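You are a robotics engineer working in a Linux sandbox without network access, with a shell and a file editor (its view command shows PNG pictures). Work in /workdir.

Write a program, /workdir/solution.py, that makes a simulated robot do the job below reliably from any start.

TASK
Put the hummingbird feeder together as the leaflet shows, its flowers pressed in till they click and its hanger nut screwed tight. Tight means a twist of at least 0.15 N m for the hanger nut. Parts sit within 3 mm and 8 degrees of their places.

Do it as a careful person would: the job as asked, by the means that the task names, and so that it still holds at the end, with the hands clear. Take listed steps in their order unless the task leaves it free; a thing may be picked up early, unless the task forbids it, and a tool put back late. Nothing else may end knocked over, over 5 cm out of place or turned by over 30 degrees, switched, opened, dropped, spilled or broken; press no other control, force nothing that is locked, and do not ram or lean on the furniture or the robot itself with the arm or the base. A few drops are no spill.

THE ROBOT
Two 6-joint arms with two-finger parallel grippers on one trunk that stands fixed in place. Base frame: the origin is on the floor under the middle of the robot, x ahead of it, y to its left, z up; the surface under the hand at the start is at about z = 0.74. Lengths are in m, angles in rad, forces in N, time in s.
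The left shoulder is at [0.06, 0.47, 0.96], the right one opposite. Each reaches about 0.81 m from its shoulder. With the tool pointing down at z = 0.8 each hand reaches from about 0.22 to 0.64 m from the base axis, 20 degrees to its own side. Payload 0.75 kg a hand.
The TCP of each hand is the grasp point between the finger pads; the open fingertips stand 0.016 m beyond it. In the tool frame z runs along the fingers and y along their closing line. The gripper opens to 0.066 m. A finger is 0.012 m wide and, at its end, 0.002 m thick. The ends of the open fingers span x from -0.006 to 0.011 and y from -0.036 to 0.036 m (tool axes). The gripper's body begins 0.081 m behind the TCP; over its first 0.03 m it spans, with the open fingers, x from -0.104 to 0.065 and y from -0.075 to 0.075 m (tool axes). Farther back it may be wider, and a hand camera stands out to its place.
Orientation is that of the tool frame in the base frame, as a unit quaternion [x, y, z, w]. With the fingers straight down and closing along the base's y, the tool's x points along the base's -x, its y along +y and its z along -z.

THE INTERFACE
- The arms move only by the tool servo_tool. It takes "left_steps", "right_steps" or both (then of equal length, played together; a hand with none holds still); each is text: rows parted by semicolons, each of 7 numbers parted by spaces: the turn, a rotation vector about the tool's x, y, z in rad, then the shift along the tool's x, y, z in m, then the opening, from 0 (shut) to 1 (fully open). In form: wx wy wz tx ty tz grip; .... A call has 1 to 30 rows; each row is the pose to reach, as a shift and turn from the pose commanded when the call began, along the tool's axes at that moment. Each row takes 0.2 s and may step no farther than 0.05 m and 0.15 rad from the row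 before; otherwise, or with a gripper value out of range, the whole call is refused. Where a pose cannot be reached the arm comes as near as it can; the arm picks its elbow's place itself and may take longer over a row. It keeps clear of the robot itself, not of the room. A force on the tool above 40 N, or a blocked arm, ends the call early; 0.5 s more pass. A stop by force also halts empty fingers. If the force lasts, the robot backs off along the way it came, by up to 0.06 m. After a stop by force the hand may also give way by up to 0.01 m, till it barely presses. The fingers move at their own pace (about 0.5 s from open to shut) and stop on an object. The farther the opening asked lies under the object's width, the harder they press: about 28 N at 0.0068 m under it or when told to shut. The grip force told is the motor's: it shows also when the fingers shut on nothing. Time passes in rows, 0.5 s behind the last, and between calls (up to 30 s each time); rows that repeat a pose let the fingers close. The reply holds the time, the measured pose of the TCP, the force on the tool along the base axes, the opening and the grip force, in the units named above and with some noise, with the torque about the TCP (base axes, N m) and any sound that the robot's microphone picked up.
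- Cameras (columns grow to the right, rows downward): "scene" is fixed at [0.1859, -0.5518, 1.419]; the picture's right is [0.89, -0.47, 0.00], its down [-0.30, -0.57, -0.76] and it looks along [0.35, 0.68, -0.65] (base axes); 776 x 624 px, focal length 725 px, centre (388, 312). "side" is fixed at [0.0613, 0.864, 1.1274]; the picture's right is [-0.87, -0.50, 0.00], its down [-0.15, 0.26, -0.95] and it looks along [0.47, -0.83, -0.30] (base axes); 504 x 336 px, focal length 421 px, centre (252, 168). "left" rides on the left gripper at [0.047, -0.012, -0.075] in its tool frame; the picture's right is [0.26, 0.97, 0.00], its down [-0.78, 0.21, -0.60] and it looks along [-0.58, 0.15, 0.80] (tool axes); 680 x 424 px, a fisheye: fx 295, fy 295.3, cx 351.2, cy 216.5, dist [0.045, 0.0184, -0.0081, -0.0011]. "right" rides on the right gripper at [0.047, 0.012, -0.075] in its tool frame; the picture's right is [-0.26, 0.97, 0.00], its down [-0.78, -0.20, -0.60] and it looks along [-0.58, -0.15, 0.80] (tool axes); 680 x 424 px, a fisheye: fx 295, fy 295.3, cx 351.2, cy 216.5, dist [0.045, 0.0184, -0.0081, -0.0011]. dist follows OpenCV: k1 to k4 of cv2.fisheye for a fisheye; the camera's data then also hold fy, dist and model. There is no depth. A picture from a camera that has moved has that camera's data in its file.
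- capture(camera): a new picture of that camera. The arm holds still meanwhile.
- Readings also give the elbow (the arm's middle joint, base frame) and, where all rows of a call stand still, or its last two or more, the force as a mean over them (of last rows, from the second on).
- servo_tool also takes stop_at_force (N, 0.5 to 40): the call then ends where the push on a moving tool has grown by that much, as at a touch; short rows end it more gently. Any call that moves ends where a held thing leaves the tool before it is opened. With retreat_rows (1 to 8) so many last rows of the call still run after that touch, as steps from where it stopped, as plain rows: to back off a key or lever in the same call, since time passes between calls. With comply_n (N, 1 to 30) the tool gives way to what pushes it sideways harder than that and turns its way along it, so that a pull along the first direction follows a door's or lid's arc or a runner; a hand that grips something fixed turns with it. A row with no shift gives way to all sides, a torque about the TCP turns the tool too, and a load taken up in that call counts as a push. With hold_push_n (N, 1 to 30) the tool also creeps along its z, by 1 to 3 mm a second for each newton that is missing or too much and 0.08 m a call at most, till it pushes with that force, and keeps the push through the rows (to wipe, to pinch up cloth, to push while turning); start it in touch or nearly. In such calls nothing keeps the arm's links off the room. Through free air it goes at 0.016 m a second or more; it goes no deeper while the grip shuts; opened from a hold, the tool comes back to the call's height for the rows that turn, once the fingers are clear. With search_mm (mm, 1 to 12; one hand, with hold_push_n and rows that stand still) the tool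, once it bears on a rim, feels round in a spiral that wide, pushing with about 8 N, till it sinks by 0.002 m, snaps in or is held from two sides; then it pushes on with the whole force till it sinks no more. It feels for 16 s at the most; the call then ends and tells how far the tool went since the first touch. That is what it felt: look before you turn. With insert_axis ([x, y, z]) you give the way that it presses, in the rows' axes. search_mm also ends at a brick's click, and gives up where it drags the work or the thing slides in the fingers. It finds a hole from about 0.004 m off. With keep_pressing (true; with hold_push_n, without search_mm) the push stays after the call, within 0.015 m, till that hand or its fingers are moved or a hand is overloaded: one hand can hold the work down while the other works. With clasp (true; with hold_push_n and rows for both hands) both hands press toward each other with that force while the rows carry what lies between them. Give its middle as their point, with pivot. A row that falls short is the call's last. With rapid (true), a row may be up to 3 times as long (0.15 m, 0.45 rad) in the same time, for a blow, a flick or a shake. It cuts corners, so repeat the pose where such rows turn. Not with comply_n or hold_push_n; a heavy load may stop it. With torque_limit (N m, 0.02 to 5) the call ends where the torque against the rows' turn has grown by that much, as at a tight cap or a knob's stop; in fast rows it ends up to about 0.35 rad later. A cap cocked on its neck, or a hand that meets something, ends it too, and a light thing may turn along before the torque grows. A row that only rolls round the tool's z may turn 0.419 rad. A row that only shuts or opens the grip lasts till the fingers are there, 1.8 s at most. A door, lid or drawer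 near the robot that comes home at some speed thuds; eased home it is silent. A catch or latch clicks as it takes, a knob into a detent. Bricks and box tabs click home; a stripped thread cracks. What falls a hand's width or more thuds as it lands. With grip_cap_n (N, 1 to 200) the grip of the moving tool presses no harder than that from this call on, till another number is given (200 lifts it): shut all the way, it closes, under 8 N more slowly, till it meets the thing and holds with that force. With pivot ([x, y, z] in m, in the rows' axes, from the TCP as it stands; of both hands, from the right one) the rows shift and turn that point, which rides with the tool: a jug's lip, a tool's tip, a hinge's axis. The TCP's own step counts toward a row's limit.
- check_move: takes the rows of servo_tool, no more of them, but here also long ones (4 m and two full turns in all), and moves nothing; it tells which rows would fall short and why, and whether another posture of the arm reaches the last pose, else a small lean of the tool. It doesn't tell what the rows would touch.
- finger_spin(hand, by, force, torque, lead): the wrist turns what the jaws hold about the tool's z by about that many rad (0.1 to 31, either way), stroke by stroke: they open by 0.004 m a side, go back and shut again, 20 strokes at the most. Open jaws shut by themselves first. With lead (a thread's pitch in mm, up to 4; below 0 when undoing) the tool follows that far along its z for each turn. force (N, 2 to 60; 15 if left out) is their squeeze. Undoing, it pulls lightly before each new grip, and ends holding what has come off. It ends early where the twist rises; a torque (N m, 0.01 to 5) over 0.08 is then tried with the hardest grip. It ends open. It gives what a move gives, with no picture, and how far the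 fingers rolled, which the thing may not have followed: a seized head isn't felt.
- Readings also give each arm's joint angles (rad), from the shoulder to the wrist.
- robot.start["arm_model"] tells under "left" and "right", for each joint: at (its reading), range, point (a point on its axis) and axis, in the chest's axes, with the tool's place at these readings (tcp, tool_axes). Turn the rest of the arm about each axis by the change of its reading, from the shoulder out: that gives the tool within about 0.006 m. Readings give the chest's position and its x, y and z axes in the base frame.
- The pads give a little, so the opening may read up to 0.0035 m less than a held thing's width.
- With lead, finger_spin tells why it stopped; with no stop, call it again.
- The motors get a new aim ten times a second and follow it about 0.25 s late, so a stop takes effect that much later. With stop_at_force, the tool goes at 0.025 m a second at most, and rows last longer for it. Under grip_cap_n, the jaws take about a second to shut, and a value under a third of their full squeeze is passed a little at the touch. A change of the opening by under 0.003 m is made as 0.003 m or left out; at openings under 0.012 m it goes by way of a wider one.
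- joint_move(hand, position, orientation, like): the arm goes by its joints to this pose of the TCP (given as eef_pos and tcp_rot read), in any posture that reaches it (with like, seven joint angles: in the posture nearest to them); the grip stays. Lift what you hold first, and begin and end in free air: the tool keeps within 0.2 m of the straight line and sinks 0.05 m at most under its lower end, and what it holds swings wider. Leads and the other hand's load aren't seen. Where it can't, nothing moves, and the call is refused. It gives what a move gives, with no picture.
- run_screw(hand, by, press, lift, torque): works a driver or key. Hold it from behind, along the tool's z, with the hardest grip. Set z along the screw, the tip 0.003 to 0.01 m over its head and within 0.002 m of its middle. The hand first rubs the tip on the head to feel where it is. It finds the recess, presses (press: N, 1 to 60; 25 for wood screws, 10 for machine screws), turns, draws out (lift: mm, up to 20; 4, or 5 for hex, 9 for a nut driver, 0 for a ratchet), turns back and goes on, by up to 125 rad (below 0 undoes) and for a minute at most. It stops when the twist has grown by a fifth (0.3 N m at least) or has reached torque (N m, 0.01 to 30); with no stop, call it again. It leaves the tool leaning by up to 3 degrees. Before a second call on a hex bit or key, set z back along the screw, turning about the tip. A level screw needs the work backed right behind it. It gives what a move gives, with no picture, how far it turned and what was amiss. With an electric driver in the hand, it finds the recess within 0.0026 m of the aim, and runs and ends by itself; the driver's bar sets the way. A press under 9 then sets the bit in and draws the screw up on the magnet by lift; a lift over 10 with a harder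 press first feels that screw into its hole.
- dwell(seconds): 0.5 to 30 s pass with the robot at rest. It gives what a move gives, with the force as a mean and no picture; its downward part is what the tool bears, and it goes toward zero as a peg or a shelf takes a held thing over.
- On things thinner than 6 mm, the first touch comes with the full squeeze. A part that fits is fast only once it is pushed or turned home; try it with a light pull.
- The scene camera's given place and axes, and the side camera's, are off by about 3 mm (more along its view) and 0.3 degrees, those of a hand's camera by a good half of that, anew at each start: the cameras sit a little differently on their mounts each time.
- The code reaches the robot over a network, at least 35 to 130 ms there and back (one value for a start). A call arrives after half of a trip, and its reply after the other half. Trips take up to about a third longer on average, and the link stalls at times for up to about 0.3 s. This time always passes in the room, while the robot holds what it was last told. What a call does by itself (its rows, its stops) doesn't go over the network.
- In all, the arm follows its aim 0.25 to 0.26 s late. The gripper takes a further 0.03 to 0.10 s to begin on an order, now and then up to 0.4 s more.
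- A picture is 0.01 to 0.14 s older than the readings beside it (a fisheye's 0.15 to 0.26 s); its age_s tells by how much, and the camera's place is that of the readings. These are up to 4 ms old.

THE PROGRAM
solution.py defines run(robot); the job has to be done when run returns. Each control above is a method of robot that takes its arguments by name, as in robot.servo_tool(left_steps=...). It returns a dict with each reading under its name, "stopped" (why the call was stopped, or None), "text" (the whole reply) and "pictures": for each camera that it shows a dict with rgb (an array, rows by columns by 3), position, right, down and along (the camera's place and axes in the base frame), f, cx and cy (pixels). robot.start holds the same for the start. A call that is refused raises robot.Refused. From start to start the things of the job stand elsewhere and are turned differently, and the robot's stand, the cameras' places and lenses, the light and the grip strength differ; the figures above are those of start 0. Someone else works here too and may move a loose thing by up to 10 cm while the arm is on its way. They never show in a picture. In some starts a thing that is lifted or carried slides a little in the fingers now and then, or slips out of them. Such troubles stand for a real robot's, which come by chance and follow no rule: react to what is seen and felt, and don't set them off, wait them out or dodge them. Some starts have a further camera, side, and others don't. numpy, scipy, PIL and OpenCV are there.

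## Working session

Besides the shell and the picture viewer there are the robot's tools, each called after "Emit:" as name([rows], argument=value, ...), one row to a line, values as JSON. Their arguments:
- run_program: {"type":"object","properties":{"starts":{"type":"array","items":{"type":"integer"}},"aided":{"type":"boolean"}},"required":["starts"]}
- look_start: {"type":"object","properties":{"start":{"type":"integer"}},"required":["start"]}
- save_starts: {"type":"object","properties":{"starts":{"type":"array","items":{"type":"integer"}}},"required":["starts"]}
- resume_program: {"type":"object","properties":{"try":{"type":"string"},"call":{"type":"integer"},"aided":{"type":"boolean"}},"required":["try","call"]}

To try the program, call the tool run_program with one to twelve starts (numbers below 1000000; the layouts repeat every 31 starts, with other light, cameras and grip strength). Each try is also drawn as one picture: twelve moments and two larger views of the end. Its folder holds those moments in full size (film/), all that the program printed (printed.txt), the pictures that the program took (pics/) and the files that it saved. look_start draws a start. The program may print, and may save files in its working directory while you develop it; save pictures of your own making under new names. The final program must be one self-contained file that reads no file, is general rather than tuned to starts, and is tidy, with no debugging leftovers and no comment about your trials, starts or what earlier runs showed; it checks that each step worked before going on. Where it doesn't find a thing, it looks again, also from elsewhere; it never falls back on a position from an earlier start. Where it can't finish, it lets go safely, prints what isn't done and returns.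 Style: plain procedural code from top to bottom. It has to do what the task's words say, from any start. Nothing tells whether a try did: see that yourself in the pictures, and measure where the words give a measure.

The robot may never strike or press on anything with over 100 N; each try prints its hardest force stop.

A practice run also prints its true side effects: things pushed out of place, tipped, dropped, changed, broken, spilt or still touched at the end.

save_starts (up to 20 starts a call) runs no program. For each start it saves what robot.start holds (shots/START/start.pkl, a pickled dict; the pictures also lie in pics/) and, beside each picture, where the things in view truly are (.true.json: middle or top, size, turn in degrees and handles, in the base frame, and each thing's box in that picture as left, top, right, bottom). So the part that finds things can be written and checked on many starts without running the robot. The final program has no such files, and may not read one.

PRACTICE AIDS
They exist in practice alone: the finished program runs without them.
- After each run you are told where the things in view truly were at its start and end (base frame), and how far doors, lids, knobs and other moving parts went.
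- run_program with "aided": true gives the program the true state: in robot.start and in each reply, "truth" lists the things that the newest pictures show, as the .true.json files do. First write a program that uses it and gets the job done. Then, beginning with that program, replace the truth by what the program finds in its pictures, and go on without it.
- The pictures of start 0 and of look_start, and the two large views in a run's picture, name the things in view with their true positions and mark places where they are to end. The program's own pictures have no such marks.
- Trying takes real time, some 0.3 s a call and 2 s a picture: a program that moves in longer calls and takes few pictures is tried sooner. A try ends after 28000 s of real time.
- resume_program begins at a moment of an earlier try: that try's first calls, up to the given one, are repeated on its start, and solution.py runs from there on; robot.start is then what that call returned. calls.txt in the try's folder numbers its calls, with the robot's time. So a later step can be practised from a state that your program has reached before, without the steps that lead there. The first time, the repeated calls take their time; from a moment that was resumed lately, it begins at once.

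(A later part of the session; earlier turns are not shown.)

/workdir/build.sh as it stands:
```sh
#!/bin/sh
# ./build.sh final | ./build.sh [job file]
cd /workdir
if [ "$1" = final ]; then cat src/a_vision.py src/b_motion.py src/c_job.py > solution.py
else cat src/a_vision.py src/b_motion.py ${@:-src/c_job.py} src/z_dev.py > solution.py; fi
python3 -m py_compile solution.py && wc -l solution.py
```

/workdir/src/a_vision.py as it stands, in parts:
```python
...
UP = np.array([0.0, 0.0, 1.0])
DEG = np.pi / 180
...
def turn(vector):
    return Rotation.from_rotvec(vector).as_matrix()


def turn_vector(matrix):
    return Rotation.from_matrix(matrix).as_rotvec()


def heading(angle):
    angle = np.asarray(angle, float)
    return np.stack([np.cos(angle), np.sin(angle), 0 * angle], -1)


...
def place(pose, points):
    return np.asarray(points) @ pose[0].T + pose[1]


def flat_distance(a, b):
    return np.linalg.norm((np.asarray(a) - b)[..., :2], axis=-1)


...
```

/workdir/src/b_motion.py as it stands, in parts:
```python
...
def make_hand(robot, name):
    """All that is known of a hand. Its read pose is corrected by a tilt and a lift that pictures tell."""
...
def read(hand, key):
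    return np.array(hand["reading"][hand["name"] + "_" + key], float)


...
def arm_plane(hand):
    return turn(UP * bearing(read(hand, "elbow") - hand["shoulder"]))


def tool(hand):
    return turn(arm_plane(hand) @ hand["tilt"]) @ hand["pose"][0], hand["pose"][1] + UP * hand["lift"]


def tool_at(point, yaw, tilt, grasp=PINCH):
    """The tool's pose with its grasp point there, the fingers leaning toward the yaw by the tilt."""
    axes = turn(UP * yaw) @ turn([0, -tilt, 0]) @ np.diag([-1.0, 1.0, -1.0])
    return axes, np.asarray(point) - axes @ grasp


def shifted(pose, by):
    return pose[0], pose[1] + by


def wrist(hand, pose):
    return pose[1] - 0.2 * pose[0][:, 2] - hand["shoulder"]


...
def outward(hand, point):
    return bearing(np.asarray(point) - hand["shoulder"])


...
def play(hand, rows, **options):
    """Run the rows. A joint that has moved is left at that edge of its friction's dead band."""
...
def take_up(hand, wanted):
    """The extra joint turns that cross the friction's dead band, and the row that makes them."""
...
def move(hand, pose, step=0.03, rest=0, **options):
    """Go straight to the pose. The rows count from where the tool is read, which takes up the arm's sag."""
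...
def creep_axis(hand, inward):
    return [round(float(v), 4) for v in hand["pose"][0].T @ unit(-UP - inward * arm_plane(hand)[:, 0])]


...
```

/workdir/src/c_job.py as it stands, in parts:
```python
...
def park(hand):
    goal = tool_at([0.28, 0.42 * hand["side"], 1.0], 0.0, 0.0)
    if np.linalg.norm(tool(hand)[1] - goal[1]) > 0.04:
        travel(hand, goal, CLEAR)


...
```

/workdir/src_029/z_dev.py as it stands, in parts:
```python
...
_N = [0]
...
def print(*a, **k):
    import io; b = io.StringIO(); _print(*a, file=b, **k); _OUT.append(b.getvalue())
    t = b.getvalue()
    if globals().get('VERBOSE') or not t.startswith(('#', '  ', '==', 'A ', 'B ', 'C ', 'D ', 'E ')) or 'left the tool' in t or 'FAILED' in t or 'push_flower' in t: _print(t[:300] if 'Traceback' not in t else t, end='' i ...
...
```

View /workdir/runs/033_start8/film.png

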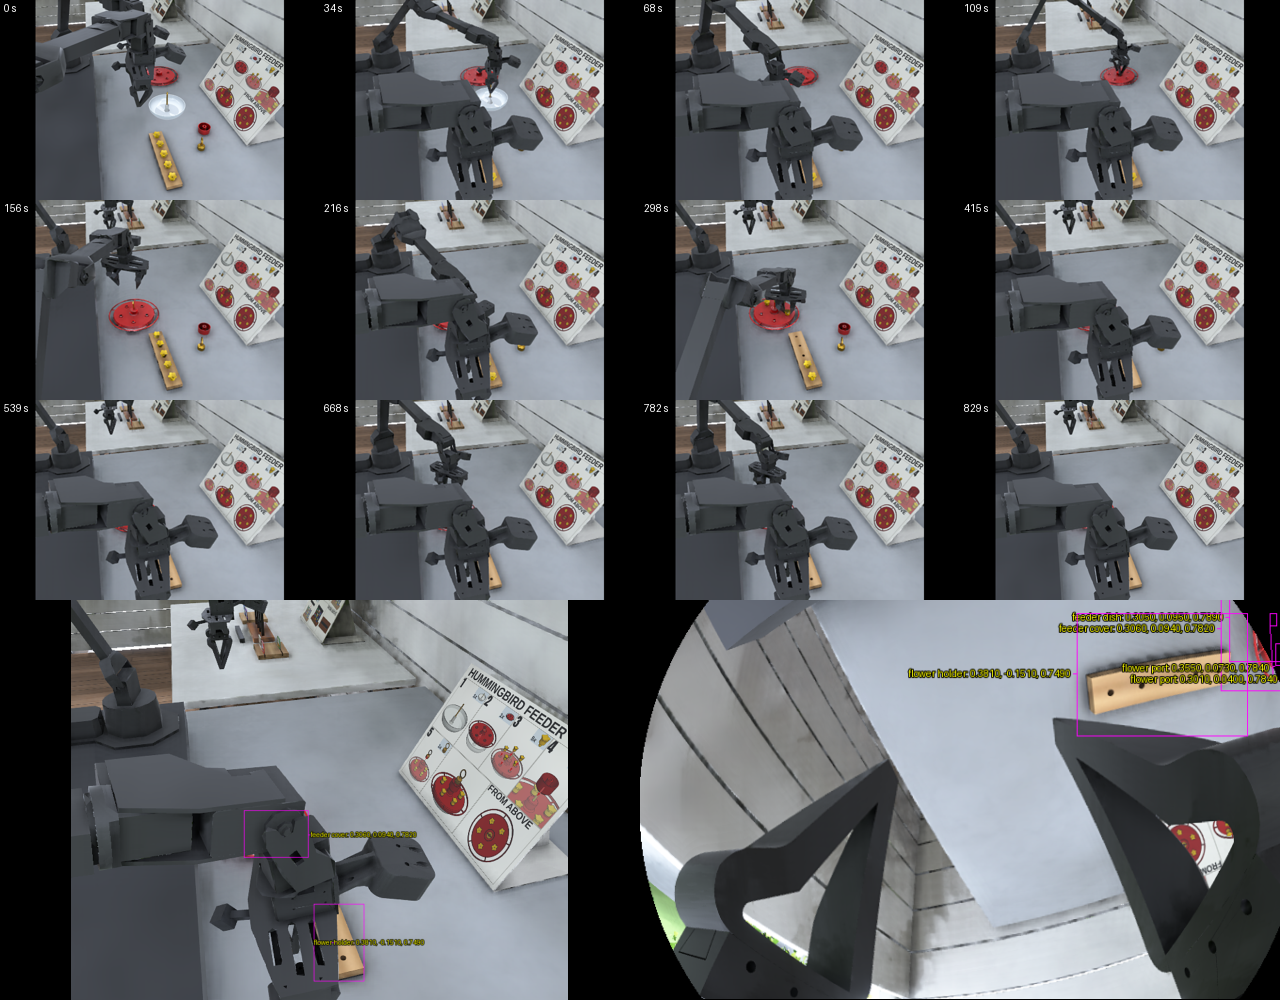

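```bash
cd /workdir && cat > tools/slips.py <<'E'
# slides of held parts relative to the hand (by truth), per run
import sys,pickle,glob,numpy as np
from scipy.spatial.transform import Rotation as R
np.set_printoptions(precision=1,suppress=True,linewidth=200)
runs=sorted(sum([glob.glob('runs/%s*'%r) for r in sys.argv[1:]],[]))
for run in runs:
    try: L=pickle.load(open(run+'/log.pkl','rb'))
    except: continue
    out=[]; lifts=0
    for h in ('left','right'):
        prev=None; t0=None
        for i,(k,a,e) in enumerate(L):
            if h+'_eef_pos' not in e or not e.get('truth'): continue
            if h+'_steps' not in a: continue
            shut=float(a[h+'_steps'].split()[-1])==0
            if not shut: prev=None; t0=None; continue
            p=np.array(e[h+'_eef_pos']); M=R.from_quat(e[h+'_tcp_rot']).as_matrix()
            if 'left the tool' in (e.get('stopped') or ''): out.append('  %d %s DROP %s after %.1fs at %s'%(i,h,prev and prev[0],e['clock']-(t0 or 0),p*1e3))
            T=[t for t in e['truth'] if 'holder' not in t['name'] and 'leaflet' not in t['name']]
            w=e[h+'_gripper_width']
            nm='dish' if 0.0035<w<0.008 else 'flower' if .018<w<.0237 else 'nut' if .0237<=w<.027 else 'cover' if .027<=w<.033 else 'cup' if w>.04 else None
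            if prev: nm=prev[0]
            T=[t for t in T if nm and nm in t['name']]
            if not T: continue
            t=min(T,key=lambda t:np.linalg.norm(np.array(t['centre'])-p))
            if np.linalg.norm(np.array(t['centre'])-p)>0.07: continue
            rel=(np.array(t['centre'])-p)@M*1e3
            if t0 is None: t0=e['clock']; lifts+=1
            elif 'hold_push_n' not in a and not prev[3] and np.linalg.norm(rel-prev[1])>2.9: out.append('  %d %s slide %s %s after %.1fs, moved %s w %.1f->%.1f tilt %s'%(i,h,nm,rel-prev[1],e['clock']-t0,(p-prev[2])*1e3,prev[4]*1e3,w*1e3,t['tilt']))
            prev=nm,rel,p,'hold_push_n' in a,w
    print(run,'lifts',lifts); print('\n'.join(out)) if out else 0
E
python3 tools/slips.py 020 022 028 029 033
```

```text
runs/020_start0 lifts 7
  28 left slide dish [-2.1 -1.7 -1.5] after 5.5s, moved [-236.2 -112.6    2.9] w 4.7->4.7 tilt 2
  64 left slide cover [-1.7 -3.1  0.7] after 7.3s, moved [-121.4 -381.9    1.7] w 28.9->28.9 tilt 2
  186 right slide flower [-0.6  2.3 -2.3] after 6.1s, moved [-225.6  181.3    5.8] w 22.6->22.6 tilt 4
  265 right slide flower [ 0.4 -5.7  2.1] after 32.6s, moved [ -10.9 -345.9  107. ] w 20.7->20.7 tilt 7
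runs/022_start0 lifts 21
  37 left slide dish [-0.9 -4.  -4.6] after 6.0s, moved [-302.6  -80.1    0.5] w 4.7->4.7 tilt 2
  72 left slide cover [-1.6 -2.7  0.3] after 7.1s, moved [-123.6 -387.4    1.3] w 28.9->28.9 tilt 2
  272 right slide cup [-0.1  2.4 -1.7] after 6.3s, moved [-265.9   98.4    2.4] w 46.4->46.4 tilt 1
runs/028_start1 lifts 5
  57 left slide cover [ 1.6 -2.8 -0.3] after 7.1s, moved [-268.9 -302.5    8.8] w 29.8->29.8 tilt 1
  154 right slide flower [-1.3 -2.9  1.5] after 8.4s, moved [-24.1 239.3   1.8] w 20.2->19.8 tilt 3
runs/028_start2 lifts 3
  91 right slide flower [-8.6  0.2 -1. ] after 5.8s, moved [  1.6 197.7   0.4] w 21.5->21.5 tilt 4
  93 right slide flower [ 4.3 -5.7  4. ] after 11.9s, moved [ -43.6 -518.9  117.7] w 21.5->21.5 tilt 21
runs/028_start3 lifts 11
  24 left slide dish [ 6.6  2.2 32.3] after 1.3s, moved [ 0.8  0.5 33. ] w 4.8->6.3 tilt 0
  26 left DROP dish after 3.0s at [529.4  83.9 859.3]
  53 left slide dish [  7.3 -12.2  -5.4] after 6.2s, moved [-309.9  -67.1    6. ] w 4.5->4.5 tilt 3
  116 left slide cover [-3.8 -7.2  0.8] after 7.4s, moved [-245.5 -319.2    0.5] w 30.5->30.5 tilt 3
  151 right slide flower [ 2.7 -2.6 -1.2] after 5.8s, moved [-140.1  141.8    7.2] w 21.6->21.6 tilt 4
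  181 right slide flower [ 1.8 -3.6 -1. ] after 5.8s, moved [-122.7  128.5    4.2] w 21.4->21.4 tilt 3
  215 right slide flower [-0.1 -5.5 -2.6] after 6.6s, moved [-211.7  227.3   -2.8] w 20.9->20.9 tilt 3
  248 right slide flower [ 0.5 -4.1 -0.7] after 5.9s, moved [-163.2  178.9   -1.8] w 22.0->21.8 tilt 3
  279 right slide flower [-0.5 -6.9 -1.7] after 6.8s, moved [-217.3  262.8   -6. ] w 21.1->21.1 tilt 8
  310 right slide cup [ 0.4 -5.4 -1.9] after 6.4s, moved [-258.1  148.4    4.1] w 46.6->46.6 tilt 3
  344 right slide nut [-3.9 -8.  -3.1] after 7.3s, moved [-305.1  213.8    1.9] w 24.5->24.5 tilt 5
runs/028_start4 lifts 4
  30 left slide dish [ 2.4 -3.7 -0.7] after 5.6s, moved [-239.5   51.4    3.7] w 4.6->4.6 tilt 1
  63 left slide cover [-2.7 -3.2  1.6] after 6.1s, moved [-149.1 -210.8    9.6] w 28.6->28.6 tilt 2
  133 right slide flower [ 3.   1.  -1.6] after 7.1s, moved [-82.3 277.4   2.6] w 22.9->22.9 tilt 0
  135 right slide flower [ 0.5 -2.4  2. ] after 13.6s, moved [  17.5 -603.5  106.4] w 22.9->22.8 tilt 42
runs/029_start1 lifts 9
  98 left slide flower [3.4 2.5 2.2] after 6.2s, moved [-33.3 200.    3.2] w 21.8->21.8 tilt 2
runs/029_start2 lifts 9
  127 right slide flower [-6.8  2.  -0.5] after 5.8s, moved [-104.4  223.5    1.6] w 22.9->22.9 tilt 1
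  178 right slide flower [-4.4  0.5 -1.2] after 5.8s, moved [-34.  205.5   1.1] w 21.5->21.5 tilt 3
  208 right slide flower [-4.7  1.6 -1.9] after 6.5s, moved [-155.9  265.6   -0.1] w 22.9->22.9 tilt 1
  237 right slide flower [-3.6  0.8 -1.4] after 6.3s, moved [-128.8  260.4    0.3] w 22.6->22.6 tilt 3
  276 right slide cup [ 1.6  4.9 -1.3] after 7.2s, moved [-352.8  168.9   48.8] w 46.6->46.6 tilt 1
  307 right slide nut [-5.2  3.2 -1.1] after 6.3s, moved [-190.5  180.4   59.9] w 26.3->26.3 tilt 0
runs/029_start4 lifts 9
  27 left slide dish [ 1.4 -4.9 -2.1] after 5.6s, moved [-230.6   47.8    4.1] w 4.6->4.6 tilt 2
  61 left slide cover [-2.1 -2.5  0.3] after 6.1s, moved [-149.6 -206.7   11.3] w 28.6->28.6 tilt 2
  165 left slide flower [ 9.3 -3.7 -5.8] after 6.8s, moved [-41.1 245.    7.3] w 23.1->23.1 tilt 3
  197 right slide flower [ 3.1 -1.7 -2. ] after 7.1s, moved [-99.5 285.3   1.1] w 22.7->22.7 tilt 2
  231 right slide flower [ 2.5 -0.3 -1.6] after 6.7s, moved [-75.8 172.9   5.1] w 22.3->22.2 tilt 2
  313 right slide nut [-1.2 -2.3 -3.4] after 8.2s, moved [-396.9  334.9   50.4] w 24.2->24.2 tilt 2
runs/029_start5 lifts 9
  130 right slide flower [-5.8 -0.2 -0.2] after 6.2s, moved [-136.6  248.2    5.8] w 22.3->22.0 tilt 4
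  163 right slide flower [-2.8 -1.5  1.4] after 6.0s, moved [-29.3 149.2   4.2] w 20.6->20.6 tilt 4
  224 right slide flower [-3.7  0.3 -2.2] after 6.4s, moved [-163.6  258.5   -1. ] w 21.6->21.6 tilt 6
  292 right slide flower [-3.4 -1.  -2.3] after 6.2s, moved [-111.5  273.    -4.8] w 21.6->21.6 tilt 4
  327 right slide cup [-3.2  0.9 -5.1] after 6.7s, moved [-332.1  119.1   47. ] w 46.6->46.6 tilt 2
  364 right slide nut [-1.1  1.8 -3.2] after 7.7s, moved [-344.8  297.8   48.8] w 24.2->24.2 tilt 5
runs/033_start6 lifts 9
  58 left slide cover [ 0.3 -3.1 -0.6] after 7.1s, moved [-171.4 -363.7    2.4] w 29.6->29.6 tilt 2
  304 right slide cup [3.5 2.4 0.2] after 6.3s, moved [-279.4   94.3   38.6] w 45.9->45.9 tilt 1
  349 right slide nut [-0.2  2.8 -1.8] after 6.6s, moved [-260.   164.9   41.3] w 26.2->26.2 tilt 1
runs/033_start7 lifts 9
  62 left slide cover [-0.7 -4.3  0.7] after 6.1s, moved [-182.7 -223.5   11.7] w 28.4->28.4 tilt 1
  104 left slide flower [ 2.5  1.4 -0.8] after 5.7s, moved [-37.  213.    3.3] w 21.2->21.2 tilt 2
  135 left slide flower [13.5  7.1 -1.3] after 6.9s, moved [-97.1 227.2   7.8] w 22.7->22.7 tilt 1
  168 left slide flower [11.8  7.1 -1.5] after 7.0s, moved [-10.1 213.4   3.8] w 22.9->22.9 tilt 1
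  204 right slide flower [14.2  7.7 -6.8] after 7.0s, moved [-77.4 247.3   4.3] w 22.7->22.7 tilt 5
  258 right slide flower [3.8 1.3 0.7] after 3.2s, moved [-1.4 -1.3 83.1] w 22.9->22.9 tilt 2
  259 right slide flower [14.9  8.5 -8.4] after 7.0s, moved [-32.8 266.7   2.6] w 22.9->22.9 tilt 4
  261 right slide flower [ 0.4 -3.5  0.9] after 9.0s, moved [ -0.4  27.5 -65.9] w 22.9->22.9 tilt 3
  263 right slide flower [-1.5  2.1 -1.6] after 12.0s, moved [ -4.2  -4.  -10.7] w 22.9->22.9 tilt 3
  302 right slide cup [ 6.7 -1.6 -6.3] after 6.7s, moved [-296.   217.4   54.6] w 45.7->45.7 tilt 3
  348 right slide nut [ 7.7 -8.4  5.8] after 7.5s, moved [-297.8  317.8   52.9] w 24.7->24.7 tilt 5
runs/033_start8 lifts 10
  34 left DROP dish after 5.0s at [384.4  90.4 887. ]
  94 left slide cover [2.2 2.4 2.6] after 6.6s, moved [-178.3 -323.5    0.4] w 28.5->28.3 tilt 4
  135 left slide flower [-4.1  0.3  1.6] after 6.3s, moved [-35.9 150.    1.2] w 22.6->22.6 tilt 2
  168 left slide flower [-3.7  2.1  2.1] after 6.3s, moved [-113.9  215.1    6.3] w 23.0->23.0 tilt 2
  200 right slide flower [-12.1   4.4  -3.2] after 6.0s, moved [-26.3 183.2   2.8] w 22.4->22.1 tilt 6
  235 right slide flower [-11.8   2.3  -2.2] after 6.2s, moved [-120.   258.4    0.2] w 23.0->23.0 tilt 3
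  267 right slide flower [ 3.5  0.8 -2.6] after 6.2s, moved [-63.7 270.3   3.6] w 21.9->21.8 tilt 2
  324 right slide cup [3.7 7.1 1.6] after 6.3s, moved [-271.7  112.7   38.8] w 46.4->46.4 tilt 3
  373 right slide nut [ 2.3  5.8 -1.6] after 6.4s, moved [-215.3  218.9   47.6] w 24.3->24.3 tilt 2
runs/033_start9 lifts 9
  26 left slide dish [-1.4 -3.3 -1.7] after 5.9s, moved [-173.4 -148.9   11.5] w 4.8->4.8 tilt 1
  59 left slide cover [-0.4 -6.6 -1.4] after 7.7s, moved [-194.1 -377.9   -2.2] w 30.1->30.1 tilt 0
```

```bash
cd /workdir && cat > tools/steps.py <<'E'
import sys,pickle,glob,numpy as np
from scipy.spatial.transform import Rotation as R
np.set_printoptions(precision=1,suppress=True,linewidth=200)
L=pickle.load(open(glob.glob('runs/%s*'%sys.argv[1])[0]+'/log.pkl','rb')); h=sys.argv[4]; s=1 if h=='left' else -1
prev=None
for i in range(int(sys.argv[2])-3,int(sys.argv[3])+1):
    k,a,e=L[i]
    if h+'_steps' not in a: 
        if i>=int(sys.argv[2]): print(i,k)
        continue
    el=np.array(e[h+'_elbow'])-[.06,.47*s,0]; b=np.arctan2(el[1],el[0]); A=R.from_rotvec([0,0,b]).as_matrix()
    p=np.array(e[h+'_eef_pos']); q=np.array(e[h+'_joint angles']); M=R.from_quat(e[h+'_tcp_rot']).as_matrix()
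    if prev is not None and i>=int(sys.argv[2]):
        r=np.array(a[h+'_steps'].split(';')[-1].split(),float)
        print(i,'cmd',(prev[2]@r[3:6])@A*1e3,'rot',(prev[2]@r[:3])@A*1e3,'moved',(p-prev[0])@A*1e3,'dq',(q-prev[1])[[0,1,3,4,5]]*1e3,'F',np.array(e[h+'_contact_force'])@A,'z%.1f'%(p[2]*1e3),'P' if 'hold_push_n' in a else '')
    prev=p,q,M
E
python3 tools/steps.py 033_start8 270 282 right; python3 tools/steps.py 033_start7 223 236 right;  python3 tools/steps.py 033_start8 377 392 right; python3 tools/steps.py 033_start6 514 531 right
```

```text
270 capture
271 cmd [ -4.3   2.8 -28.1] rot [-2.1 23.7 11.7] moved [ -2.7   2.4 -22.8] dq [  5.  26.  29.  -7. -45.] F [1.9 0.6 2.2] z815.7 
272 cmd [ 0.2  0.5 -4.6] rot [ 0.3 -7.7  0.9] moved [ 0.7  1.1 -4.8] dq [  3.   4.  11.  -3. -19.] F [ 3.2 -0.1  2.6] z810.9 
273 cmd [ 2.6 -3.9 11. ] rot [  3.8 -24.8  -9.3] moved [-1.7  1.6 -4.5] dq [ -1.  -2.  16.   9. -16.] F [12.5  1.3 -3.5] z806.4 
274 cmd [ 4.1 -2.2 17.6] rot [ -4.6 -11.5  -3.3] moved [ 0.1 -1.6 14.1] dq [  0. -17. -14.  -6.  31.] F [ 1.2 -0.3 -5.6] z820.5 
275 cmd [ -2.   -0.6 -17.8] rot [ 1.1 19.8  0.6] moved [ 2.1 -0.1 -1.1] dq [ 0.  3. -2.  0. -8.] F [-11.1   0.7   1.4] z819.4 
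276 cmd [-3.9 -0.5 -8. ] rot [ 2.3 16.3  0.1] moved [-1.1 -1.1 -6.8] dq [-2. 14. -4.  0.  1.] F [-7.1 -0.1  1.7] z812.6 
277 cmd [-2.8  0.6 -5.2] rot [ 0.8  5.2 -1.2] moved [-1.  -0.  -3.9] dq [  0.   0.  14.   2. -15.] F [ 3.1 -0.9  1.8] z808.7 
278 cmd [4.  0.7 2. ] rot [ -0.4 -12.9  -1.3] moved [-0.3 -0.1 -2.3] dq [-2.  4. -1. -2. -2.] F [-6.4 -0.3  0.8] z806.4 
279 cmd [ 4.8  0.8 26.9] rot [  0.8 -26.6   2.7] moved [ 0.4  0.1 10.9] dq [  2. -13. -14.   2.  30.] F [-1.2  0.6 -4.7] z817.3 
280 cmd [ -5.    0.7 -19. ] rot [ 0.4 24.6  4.9] moved [3.  0.7 0.5] dq [ -2.   0.   1.   4. -18.] F [3.4 0.8 2.4] z817.8 
281 cmd [ -5.2   0.  -16.5] rot [-2.8 32.3  4.3] moved [ -3.4  -0.4 -12. ] dq [ 0. 20.  2. -2.  0.] F [-2.1  0.1  5.2] z805.8 
282 cmd [0. 0. 0.] rot [0. 0. 0.] moved [ 0.1  0.  -0.2] dq [ 0.  1. -2.  0.  0.] F [-2.1 -0.5  5.5] z805.6 P
223 cmd [  0.6  -0.7 -23. ] rot [-4.9 17.6  8.9] moved [ -0.2  -0.7 -10.7] dq [ 0. 21. -6. -2. -7.] F [-15.9   0.3   0.7] z828.7 
224 cmd [ -3.   -0.1 -13.6] rot [1.3 7.4 0.9] moved [ 2.  -0.4 -5.6] dq [  0.   7.   9.  -2. -28.] F [2.2 0.2 3.1] z823.1 
225 cmd [-2.3  0.3 -4.3] rot [3.6 9.8 0. ] moved [-2.5  0.9 -4.9] dq [ 0.  2. 12.  4. -6.] F [2.7 0.4 2.4] z818.2 
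226 cmd [ 0.2 -0.6 -2.7] rot [-1.5  1.1  2. ] moved [-0.8 -0.2 -3.8] dq [ 0.  5.  2.  0. -1.] F [-1.1  0.7  2.6] z814.4 
227 cmd [ 0.9 -0.4 -0.7] rot [ 1.3 -4.3 -4.8] moved [-0.1  0.3 -0.9] dq [0. 2. 0. 3. 0.] F [-2.1  0.8  2.4] z813.5 
228 cmd [ 1.  -0.7 -0.7] rot [-1.4 -5.1 -5.3] moved [ 0.2 -0.8 -2.8] dq [ 0.  3.  0. -5. -6.] F [-9.3 -0.7  2.4] z810.7 
229 cmd [ 6.5  0.1 32.4] rot [  2.9 -35.8  -3.2] moved [ 2.9  0.1 16.3] dq [  0. -20.  -9.   0.  14.] F [16.1  0.9 -3.7] z827.0 
230 cmd [ -7.6  -0.1 -23.7] rot [ 3.1 44.6 -2.9] moved [-2.2  0.2 -4.8] dq [-2.  7.  0.  5.  7.] F [-4.1  0.5  3.3] z822.2 
231 cmd [ 0.2 -0.3 -5.4] rot [-3.2 -2.4  0.2] moved [ 0.1 -0.3 -6.1] dq [ 0. 10.  0.  0. -7.] F [-2.2 -0.   2.9] z816.1 
232 cmd [ 3.2 -0.  12.7] rot [ -4.1 -26.2   0. ] moved [ 0.8 -0.3 -0.9] dq [  0.   0.   4.   0. -10.] F [10.2  0.3 -2.4] z815.2 
233 cmd [-0.8  0.2 -0.7] rot [-3.   1.9  0.2] moved [-0.9 -1.3 -0.7] dq [  0.   0.   2. -10.   0.] F [14.4  0.3 -1.6] z814.5 
234 cmd [ 0.2  1.5 -0.7] rot [ 5.2 -2.7  4.4] moved [-0.7  0.4 -3.7] dq [  0.  -4.  20.   3. -23.] F [18.2  0.4 -2.7] z810.8 
235 cmd [ -3.3   0.  -13.8] rot [ 0. 22.  0.] moved [ 2.2  0.3 -7.1] dq [  0.   9.  13.   4. -38.] F [4.7 0.1 7. ] z803.7 P
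236 cmd [0. 0. 0.] rot [0. 0. 0.] moved [-0.1 -0.   0.1] dq [ 0. -2.  0.  0.  0.] F [4.2 0.3 6.6] z803.8 P
377 cmd [ -3.7  -0.7 -13. ] rot [-2.1  5.8 -0.2] moved [ -3.4  -1.8 -13.7] dq [  0.  -1.  48. -10. -44.] F [2.6 0.4 2.2] z865.6 
378 cmd [-0.5  0.4 -8.4] rot [3.  4.4 2.6] moved [-1.   0.4 -8.8] dq [ 0. 14.  4.  0. -5.] F [-0.1 -0.   3.5] z856.8 
379 cmd [ 2.8 -0.  11.1] rot [  0.3 -29.3   4.2] moved [-0.3  0.4 -5.3] dq [  0.  -2.  21.   0. -28.] F [16.3  0.3 -2.2] z851.5 
380 cmd [ 3.5 -0.5 17.8] rot [ 0.8 -9.2 -1.8] moved [-0.8  0.1 11. ] dq [  0.  -9. -21.   2.  37.] F [-1.  -0.3 -5.1] z862.5 
381 cmd [ -3.1  -0.6 -20.8] rot [-0.6 22.8 -0.2] moved [3.4 0.7 1.1] dq [  0.   0.  -2.   5. -14.] F [-6.1  0.9  0.9] z863.6 
382 cmd [-1.8 -1.2 -4.9] rot [-3.6  7.6 -3. ] moved [ 0.  -1.3 -2.7] dq [ 0.  4.  4. -7. -7.] F [3.2 0.1 2.4] z860.9 
383 cmd [-1.8  0.1 -3.5] rot [ 0.5  9.6 -0.9] moved [-1.8  0.4 -4.8] dq [ 0.  3.  7.  2. -2.] F [0.6 0.5 2.2] z856.1 
384 cmd [ 0.  -0.4 -1.5] rot [-0.4 -0.5 -1.9] moved [-2.5 -1.3 -4.8] dq [ 0.  9.  0. -6. 11.] F [-10.3   0.7   0.4] z851.3 
385 cmd [ 7.6  0.9 31.1] rot [  4.9 -49.2   3.8] moved [ 3.1  0.9 11.8] dq [  0. -16.  -9.   6.   3.] F [ 2.9  0.3 -5.3] z863.1 
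386 cmd [ -5.3   0.  -23. ] rot [-1.6 34.7  4.9] moved [ 1.6  1.  -1.1] dq [  0.   2.   0.   5. -10.] F [0.4 0.4 2.5] z862.0 
387 cmd [-2.2 -1.  -4.1] rot [-3.4 10.5 -5.1] moved [-1.5 -1.3 -4.5] dq [ 0.  5.  3. -7.  0.] F [ 3.5 -0.3  1.9] z857.5 
388 cmd [-0.7  0.3 -2.5] rot [ 0.9  1.  -1.9] moved [-1.5 -0.4 -3.3] dq [ 0.  0. 13. -2. -9.] F [4.5 0.3 1.9] z854.2 
389 cmd [ 0.8  0.7 -0.7] rot [ 2.5 -3.2 -1.3] moved [ 0.   0.  -0.7] dq [ 0.  2. -2.  0.  0.] F [-6.5 -0.2  1.4] z853.5 
390 cmd [ 0.8  0.7 -0.7] rot [ 2.1 -3.4 -0.5] moved [-0.2  0.3 -1.2] dq [0. 2. 0. 2. 0.] F [-7.2 -0.3  0.7] z852.3 
391 cmd [-0.3 -0.  -0.3] rot [-0.  1.  0.] moved [ 2.9  0.4 -8. ] dq [  0.   7.  17.  -5. -40.] F [ 0.9 -0.3  6.4] z844.3 P
392 cmd [0. 0. 0.] rot [0. 0. 0.] moved [0. 0. 0.] dq [0. 1. 0. 0. 0.] F [ 0.2 -0.9  4.8] z844.3 P
514 capture
515 cmd [0. 0. 0.] rot [0.1 0.1 1.5] moved [-0.   0.1 -0.2] dq [ 0.  0.  0.  0. -2.] F [ 0.  -0.1  0.9] z865.2 
516 cmd [ 1.9  5.6 29.7] rot [  1.4 -31.6   8.1] moved [-1.2  4.7 19.4] dq [  9. -33.  -7.   0.  30.] F [ 8.3  0.3 -2.1] z884.6 
517 cmd [ -3.5  -5.4 -21. ] rot [  2.9  32.5 -14.3] moved [ 1.7  0.2 -7.2] dq [  0.  11.   5.   1. -18.] F [2.7 0.4 3.4] z877.4 
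518 cmd [-0.8 -2.5 -3. ] rot [-1.9  3.5 -8.3] moved [-0.6 -1.1 -2.7] dq [-2.  7.  0. -1. -1.] F [ 0.2 -0.4  3. ] z874.7 
519 cmd [-0.2 -1.4 -1.6] rot [-0.8 -0.3 -3.9] moved [-0.2 -1.9 -1.9] dq [-5.  1.  2.  3. -2.] F [2.9 0.2 2.7] z872.8 
520 cmd [ 0.   3.7 -1. ] rot [-4.1 -2.9  8. ] moved [-0.1 -0.9 -1.2] dq [ 0.  0.  3. -5. -5.] F [-0.3 -2.4  3. ] z871.6 
521 cmd [ 0.   1.5 -0.7] rot [ 1.7 -1.5  1.9] moved [-0.1  0.4 -0.2] dq [2. 0. 0. 0. 0.] F [-1.1 -0.8  3. ] z871.4 
522 cmd [ 0.2  1.1 -0.7] rot [ 1.8 -1.5  4.3] moved [ 0.2 -0.1 -2. ] dq [  0.   0.   7.   0. -11.] F [ 3.  -0.5  2.6] z869.4 
523 cmd [ 4.6  1.2 27.5] rot [  2.8 -27.5   1.8] moved [-1.   0.7 11. ] dq [  0.  -5. -27.   3.  47.] F [-0.2 -1.  -4.3] z880.4 
524 cmd [-1.8  0.5 -7.3] rot [-0.2 -0.1  4.5] moved [ 3.2  0.2 -0.6] dq [  0.   0.   3.   0. -21.] F [12.2 -0.5 -0.4] z879.8 
525 cmd [-2.2  0.3 -4.2] rot [-0.1  6.4  1.8] moved [-2.4  1.3 -5.8] dq [  3.   0.  21.   0. -15.] F [11.1 -0.6 -1.3] z874.0 
526 cmd [ 1.1 -1.  -9.8] rot [-1.6 15.5 -0.1] moved [-0.3  0.6 -0.7] dq [ 0.  2. -2.  2.  1.] F [-10.    0.2   0.8] z873.3 
527 cmd [ 0.5 -4.1 -0.9] rot [-2.8 -0.7 -8.5] moved [ 1.1 -0.1 -0.3] dq [ 0.  0.  0.  0. -5.] F [-5.7 -0.6  1.7] z873.0 
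528 cmd [-0.6 -1.5 -0.8] rot [-4.2  5.1 -6.4] moved [-1.  -1.  -1.8] dq [ 0.  3.  0. -5.  4.] F [-10.6  -0.1  -0.1] z871.2 
529 cmd [0. 0. 0.] rot [0. 0. 0.] moved [-0.4 -0.1 -0.9] dq [ 0.  4. -5.  0.  7.] F [-3.6  0.4  1.1] z870.3 
530 cmd [0. 0. 0.] rot [0. 0. 0.] moved [ 1.4 -0.1 -0.1] dq [  0. -19.  37.  -2. -51.] F [ 6.6  1.1 12.9] z870.2 P
531 cmd [0. 0. 0.] rot [   -9.7  -118.5 -3131.3] moved [ 0.4 -3.2 -1.1] dq [ -5.  -2.   8.  -5. -12.] F [-0.7 -0.2 14. ] z869.1 P
```

```bash
cd /workdir && cat > exp/e34.py <<'E'
def descend2(hand, pose, point, sideways=0.001):
    for step in range(18):
        error = place(pose, point) - place(tool(hand), point)
        height, off = -error[2], flat_distance(error, 0.0) / sideways
        if step < 9 and height < (-0.001 if off > 2 else -0.002):
            height = 0.012
        elif height < (0.001 if off < 1 else -0.001):
            break
        else:
            height = min(height - 0.0005, height * (0.3 if off < 1 else 0.5), 0.012)
        goal = shifted(pose, UP * height)
        stretch = np.linalg.norm(wrist(hand, goal)) - np.linalg.norm(wrist(hand, tool(hand)))
        swing, pivot = turn(arm_plane(hand)[:, 1] * np.clip(-stretch / 0.21, -0.025, 0.025)), place(goal, point)
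        if not move(hand, (swing @ goal[0], pivot + swing @ (goal[1] - pivot)), 0.01, 1):
            return False
    return True

def run(robot):
    hands = [make_hand(robot, n) for n in ("left", "right")]
    left, hand = hands
    park(left)
    rng = np.random.default_rng(2)
    for i in range(60):
        v = 'ABC'[i % 3]
        p = np.array([0.325, 0.05, 0.82]) + heading(rng.uniform(0, 6.28)) * 0.05
        goal = tool_at(p, outward(hand, p) - rng.uniform(0.0, 0.5), rng.uniform(0.25, 0.5))
        pt = np.array([0.003, 0, 0.03])
        move(hand, shifted(goal, UP * 0.06 + rng.normal(size=3) * [.003, .003, 0]), 0.025)
        move(hand, shifted(goal, UP * 0.025 + rng.normal(size=3) * [.002, .002, 0]), 0.025)
        A = arm_plane(hand)
        err = lambda: (place(tool(hand), pt) - place(goal, pt)) @ A * 1e3
        n = _N[0]
        (descend if v == 'A' else descend2)(hand, goal, pt, 0.0008)
        n = _N[0] - n
        F = read(hand, "contact_force") @ A
        e0 = err(); sl = hand["slack"].copy(); tl = turn_vector(tool(hand)[0] @ goal[0].T) @ A / DEG
        inward, row = 0.07, take_up(hand, np.array([0, 1, 1.]))[1]
        if v == 'C': inward = -0.11; row = take_up(hand, np.array([0, 1, 0.]))[1]
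        play(hand, [row] * 3, hold_push_n=3, insert_axis=creep_axis(hand, inward))
        print(v, 'n', n, 'F', F, 'tilt', tl, 'e0', e0, 'end', err())
E
./build.sh src/c_job.py exp/e34.py
```

```text
1330 solution.py
```

Emit:
run_program(starts=[8], aided=true)

```text
start 8: the program ran to its end; ended at 633 s after 595 calls; force stops 0; side effects: none; picture: runs/034_start8/film.png
truly, at the start (base frame, m): feeder dish middle [0.466, 0.103, 0.789], turned -92.0 degrees; feeder cover middle [0.507, 0.394, 0.755], turned -111.0 degrees; ant moat cup middle [0.569, -0.058, 0.754], turned -92.0 degrees; flower port middle [0.382, -0.057, 0.761], turned -89.0 degrees; flower port middle [0.382, -0.104, 0.761], turned -89.0 degrees; flower port middle [0.383, -0.151, 0.761], turned -89.0 degrees; flower port middle [0.383, -0.198, 0.761], turned -89.0 degrees; flower port middle [0.384, -0.245, 0.761], turned -89.0 degrees; hanger nut middle [0.525, -0.138, 0.766], turned -106.0 degrees; flower holder middle [0.383, -0.151, 0.749], turned -89.0 degrees
truly, at the end (base frame, m): feeder dish middle [0.466, 0.103, 0.789], turned -92.0 degrees; feeder cover middle [0.507, 0.394, 0.755], turned -111.0 degrees; ant moat cup middle [0.569, -0.058, 0.754], turned -92.0 degrees; flower port middle [0.382, -0.057, 0.761], turned -89.0 degrees; flower port middle [0.382, -0.104, 0.761], turned -89.0 degrees; flower port middle [0.383, -0.151, 0.761], turned -89.0 degrees; flower port middle [0.383, -0.198, 0.761], turned -89.0 degrees; flower port middle [0.384, -0.245, 0.761], turned -89.0 degrees; hanger nut middle [0.525, -0.138, 0.766], turned -106.0 degrees; flower holder middle [0.383, -0.151, 0.749], turned -89.0 degrees; feeder leaflet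 middle [0.78, 0.044, 0.873], turned -88.0 degrees
END rel -14 dish -92
```

```bash
cd /workdir && for v in A B C; do grep "^$v " runs/034_start8/dev.txt ; done; grep -i "out of reach" runs/034_start8/dev.txt | cut -c1-200 | head -5
```

```text
A n 6 F [ 3.3 -0.6  2.4] tilt [-0.  -0.   0.1] e0 [-0.7 -0.9 -1.7] end [-0.6 -1.  -6.8]
A n 12 F [-5.2 -0.1  2. ] tilt [ 0.3 -0.1  0. ] e0 [ 0.5  0.5 -0.8] end [ 0.6 -0.4 -8.1]
A n 3 F [ 4.1 -0.2  2.1] tilt [ 0.1 -0.2 -0.1] e0 [-0.1  0.3 -0.7] end [-0.3  0.3 -7.1]
A n 12 F [-13.4  -0.9   1. ] tilt [-0.2  0.6 -0. ] e0 [-1.3 -1.  -1.4] end [-0.8 -0.3 -7.5]
A n 11 F [-0.6  1.4  1.5] tilt [-0.1  0.1 -0.2] e0 [ 0.2 -0.7  0.9] end [ 0.5 -0.6 -5.7]
A n 9 F [19.2  0.5 -2.7] tilt [-0.1 -0.1  0.1] e0 [ 0.5 -0.  -2. ] end [ 1.1 -0.1 -5.9]
A n 5 F [-2.9 -0.1  2.8] tilt [ 0.1 -0.1  0. ] e0 [ 0.  -0.2 -1.1] end [-0.8  0.1 -9.3]
A n 3 F [ 3.8 -0.   2.9] tilt [ 0.1 -0.  -0.1] e0 [0.  0.6 0.5] end [-0.3  0.8 -4.9]
A n 5 F [ 1.4 -0.8  1.8] tilt [-0.1 -0.2  0.2] e0 [0.2 0.5 0.6] end [-1.9  0.8 -8.9]
A n 4 F [-16.9  -0.5   0.3] tilt [-0.1  0.7  0.3] e0 [-1.4  0.8 -1.7] end [-0.3  1.4 -6.3]
A n 4 F [3.2 0.4 2.1] tilt [0.1 0.  0.1] e0 [ 0.1  0.7 -0.4] end [-0.5  0.5 -8.5]
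A n 4 F [-5.7  0.3  1.2] tilt [ 0.3  0.2 -0.3] e0 [-0.9  0.3 -1.3] end [ 0.5 -0.3 -7. ]
A n 10 F [ 0.5 -1.6  3.6] tilt [-0.   0.1 -0.3] e0 [-0.4 -0.2  0.2] end [-1.1 -0.  -7.2]
A n 4 F [-9.  -0.5  1.1] tilt [-0.   0.3 -0.2] e0 [-0.9 -0.1 -1.9] end [ 0.6  0.3 -6.9]
A n 5 F [-4.2  0.4  2.4] tilt [-0.1  0.1  0. ] e0 [-0.3  0.2 -0.2] end [ 2.2  0.3 -5.4]
A n 7 F [ 3.1 -0.   2.3] tilt [-0.4 -0.1 -0.1] e0 [-0.4 -0.5 -0.9] end [-0.5 -0.4 -7.6]
A n 4 F [2.4 0.1 2.8] tilt [-0.   0.2 -0.1] e0 [-0.4  0.6  0.9] end [-1.5  0.6 -7.2]
A n 4 F [1.1 0.8 2.4] tilt [0.1 0.2 0.1] e0 [ 0.3 -0.   0.6] end [-0.2 -1.2 -6.3]
A n 10 F [ 2.4 -0.2  2.9] tilt [0.1 0.1 0.1] e0 [-0.6 -0.3  1. ] end [-1.4 -0.1 -7. ]
A n 9 F [ 0.3 -0.7  2.5] tilt [ 0.3  0.5 -0.1] e0 [-1.7  1.6 -1.1] end [-0.2  1.7 -6.1]
B n 5 F [-1.4  0.4  0.9] tilt [0.1 1.6 0. ] e0 [ 0.  -0.2 -1.5] end [ 1.6  0.1 -5.9]
B n 5 F [ 2.2 -0.3  3. ] tilt [-0.1  0.6  0.2] e0 [ 0.5 -0.4  0.4] end [-0.8 -0.4 -8.6]
B n 11 F [ 7.1 -0.1  1.3] tilt [-0.   1.3  0.2] e0 [-0.3 -0.4 -1.9] end [ 0.2 -0.5 -5.5]
B n 4 F [-13.6   0.7   1.3] tilt [0.1 1.3 0. ] e0 [ 0.2  0.  -0.2] end [ 2.1 -0.6 -4.5]
B n 6 F [-3.7  0.1  1.9] tilt [-0.   1.8 -0.1] e0 [-1.3 -0.9 -1.4] end [ 0.1 -1.  -6.9]
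B n 10 F [-8.2  0.4  1. ] tilt [-0.1  0.9 -0.1] e0 [ 0.3 -0.4  0. ] end [-0.3  0.8 -6.9]
B n 3 F [-6.9  0.1  2.5] tilt [ 0.3  0.5 -0. ] e0 [-0.2 -0.2  0.5] end [ 1.9  0.5 -4.4]
B n 4 F [-7.4 -0.4  1.9] tilt [ 0.   1.3 -0.1] e0 [0.7 0.1 0.9] end [ 1.3  0.5 -6.3]
B n 4 F [ 0.7 -1.4  1.7] tilt [0.1 1.3 0. ] e0 [-0.4  1.1 -1.5] end [ 0.4  1.  -6.4]
B n 6 F [-5.4  0.4  1.8] tilt [ 0.1  0.6 -0.2] e0 [-0.2 -0.5  0.6] end [-0.4 -1.  -7.6]
B n 5 F [2.9 0.6 1.4] tilt [ 0.1 -0.3  0.2] e0 [ 0.2  0.6 -0.6] end [ 1.1  0.2 -5.5]
B n 12 F [ 0.8 -0.8  1.7] tilt [-0.4  1.4  0.2] e0 [0.3 0.5 1. ] end [ 0.8  0.6 -5. ]
B n 6 F [-0.1 -0.2  2.3] tilt [-0.1  1.5  0.1] e0 [-0.2  0.3  0.4] end [-0.9 -0.1 -7.3]
B n 9 F [ 5.5 -0.4  0. ] tilt [0.  1.2 0. ] e0 [ 0.4  0.6 -1.8] end [-0.9 -1.2 -7.6]
B n 11 F [-11.9  -0.7   1.3] tilt [-0.2  1.7  0. ] e0 [-1.4 -0.3 -1.6] end [-0.2  0.1 -7. ]
B n 7 F [ 9.3 -0.3 -3.4] tilt [-0.3  1.5 -0. ] e0 [-1.  -0.2 -2. ] end [-1.2  1.2 -8.1]
B n 6 F [-3.5 -0.4  1.1] tilt [0.2 0.6 0. ] e0 [-0.3  0.5  0.4] end [-2.   0.7 -9.2]
B n 6 F [0.2 0.5 2.4] tilt [0.1 1.6 0.1] e0 [-0.2 -0.8  0.8] end [ 0.4 -0.7 -5.3]
B n 11 F [-6.  -1.2  2.5] tilt [-0.   1.  -0.1] e0 [-2.1 -0.3 -1.4] end [-0.8 -0.3 -6.8]
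B n 12 F [-2.6  0.4  1.9] tilt [ 0.2  1.3 -0.1] e0 [-1.3 -0.4 -1.3] end [ 1.1  0.2 -5.6]
C n 5 F [4.  1.  1.9] tilt [ 0.2  1.5 -0.3] e0 [-0.1  0.5  0. ] end [ 1.   0.4 -6.2]
C n 3 F [-8.6 -0.2  0.4] tilt [ 0.   1.3 -0.1] e0 [ 0.7  0.1 -0.2] end [ 2.8  0.7 -5. ]
C n 4 F [-9.3  0.5  0.9] tilt [ 0.   1.3 -0.3] e0 [ 0.1 -0.5  0.1] end [ 0.6 -0.3 -6.4]
C n 5 F [16.3 -1.  -3.3] tilt [-0.2  1.4  0.1] e0 [ 0.5  0.6 -1.3] end [ -1.9   1.2 -11.2]
C n 12 F [-5.   0.6  1.7] tilt [ 0.4  1.1 -0.1] e0 [-0.2  1.2 -1.1] end [-0.5  1.2 -7.8]
C n 5 F [-3.3  0.4  2.1] tilt [-0.   0.5  0.2] e0 [-0.3  1.  -1.5] end [ 0.7  1.3 -7.8]
C n 8 F [-7.   0.4  2.2] tilt [ 0.2  0.8 -0.3] e0 [-0.4 -0.1  0.4] end [-1.2  0.1 -8.6]
C n 4 F [3.8 0.5 2.1] tilt [ 0.1  1.5 -0.1] e0 [-0.2 -0.6  0. ] end [ 0.3 -0.2 -7.2]
C n 6 F [-10.4  -0.3   1.3] tilt [ 0.   1.4 -0.1] e0 [ 0.2 -0.7 -1.1] end [ 0.4  0.  -7.8]
C n 10 F [14.2 -0.7 -1.4] tilt [ 0.2  1.2 -0.1] e0 [ 1.2 -0.3 -1.5] end [ 2.8  0.1 -6.8]
C n 5 F [4.3 0.2 2.7] tilt [ 0.   1.5 -0.1] e0 [-0.3  0.5 -1.3] end [ 0.5  0.2 -7.2]
C n 11 F [-10.1   1.2   1.7] tilt [-0.   1.5  0.2] e0 [ 0.3  0.6 -0.3] end [ 1.5  0.6 -7.3]
C n 10 F [-8.8 -0.1  3.3] tilt [-0.2  2.1  0. ] e0 [-2.4 -0.1 -1.7] end [ -2.2  -0.2 -10.7]
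C n 5 F [1.7 0.2 2.8] tilt [-0.2  1.4  0.3] e0 [0.1 0.6 0.8] end [ 0.3  0.5 -6.3]
C n 4 F [-11.6   0.5   1.2] tilt [-0.2  1.5  0.1] e0 [-0.2  0.3  0.1] end [-0.3  0.3 -7. ]
C n 13 F [-10.7   0.6   1. ] tilt [ 0.   1.7 -0.4] e0 [-0.7  1.  -2.6] end [ 0.4  1.1 -7.5]
C n 3 F [-0.2  0.6  2.4] tilt [ 0.2  0.1 -0.1] e0 [-0.3 -0.5  0.8] end [ 0.2 -0.1 -6.5]
C n 6 F [-3.8 -0.2  2. ] tilt [-0.2  1.3  0.2] e0 [ 1.3 -0.  -1.7] end [ 2.   0.1 -8.1]
C n 11 F [18.6 -0.4 -1.8] tilt [-0.1  1.5 -0. ] e0 [-0.1 -0.7 -0.4] end [-1.  -0.3 -8.9]
C n 9 F [-7.5  0.1  3.5] tilt [-0.1  0.9 -0.1] e0 [ 0.5 -0.2 -0.5] end [ 1.7  0.  -6.4]
```

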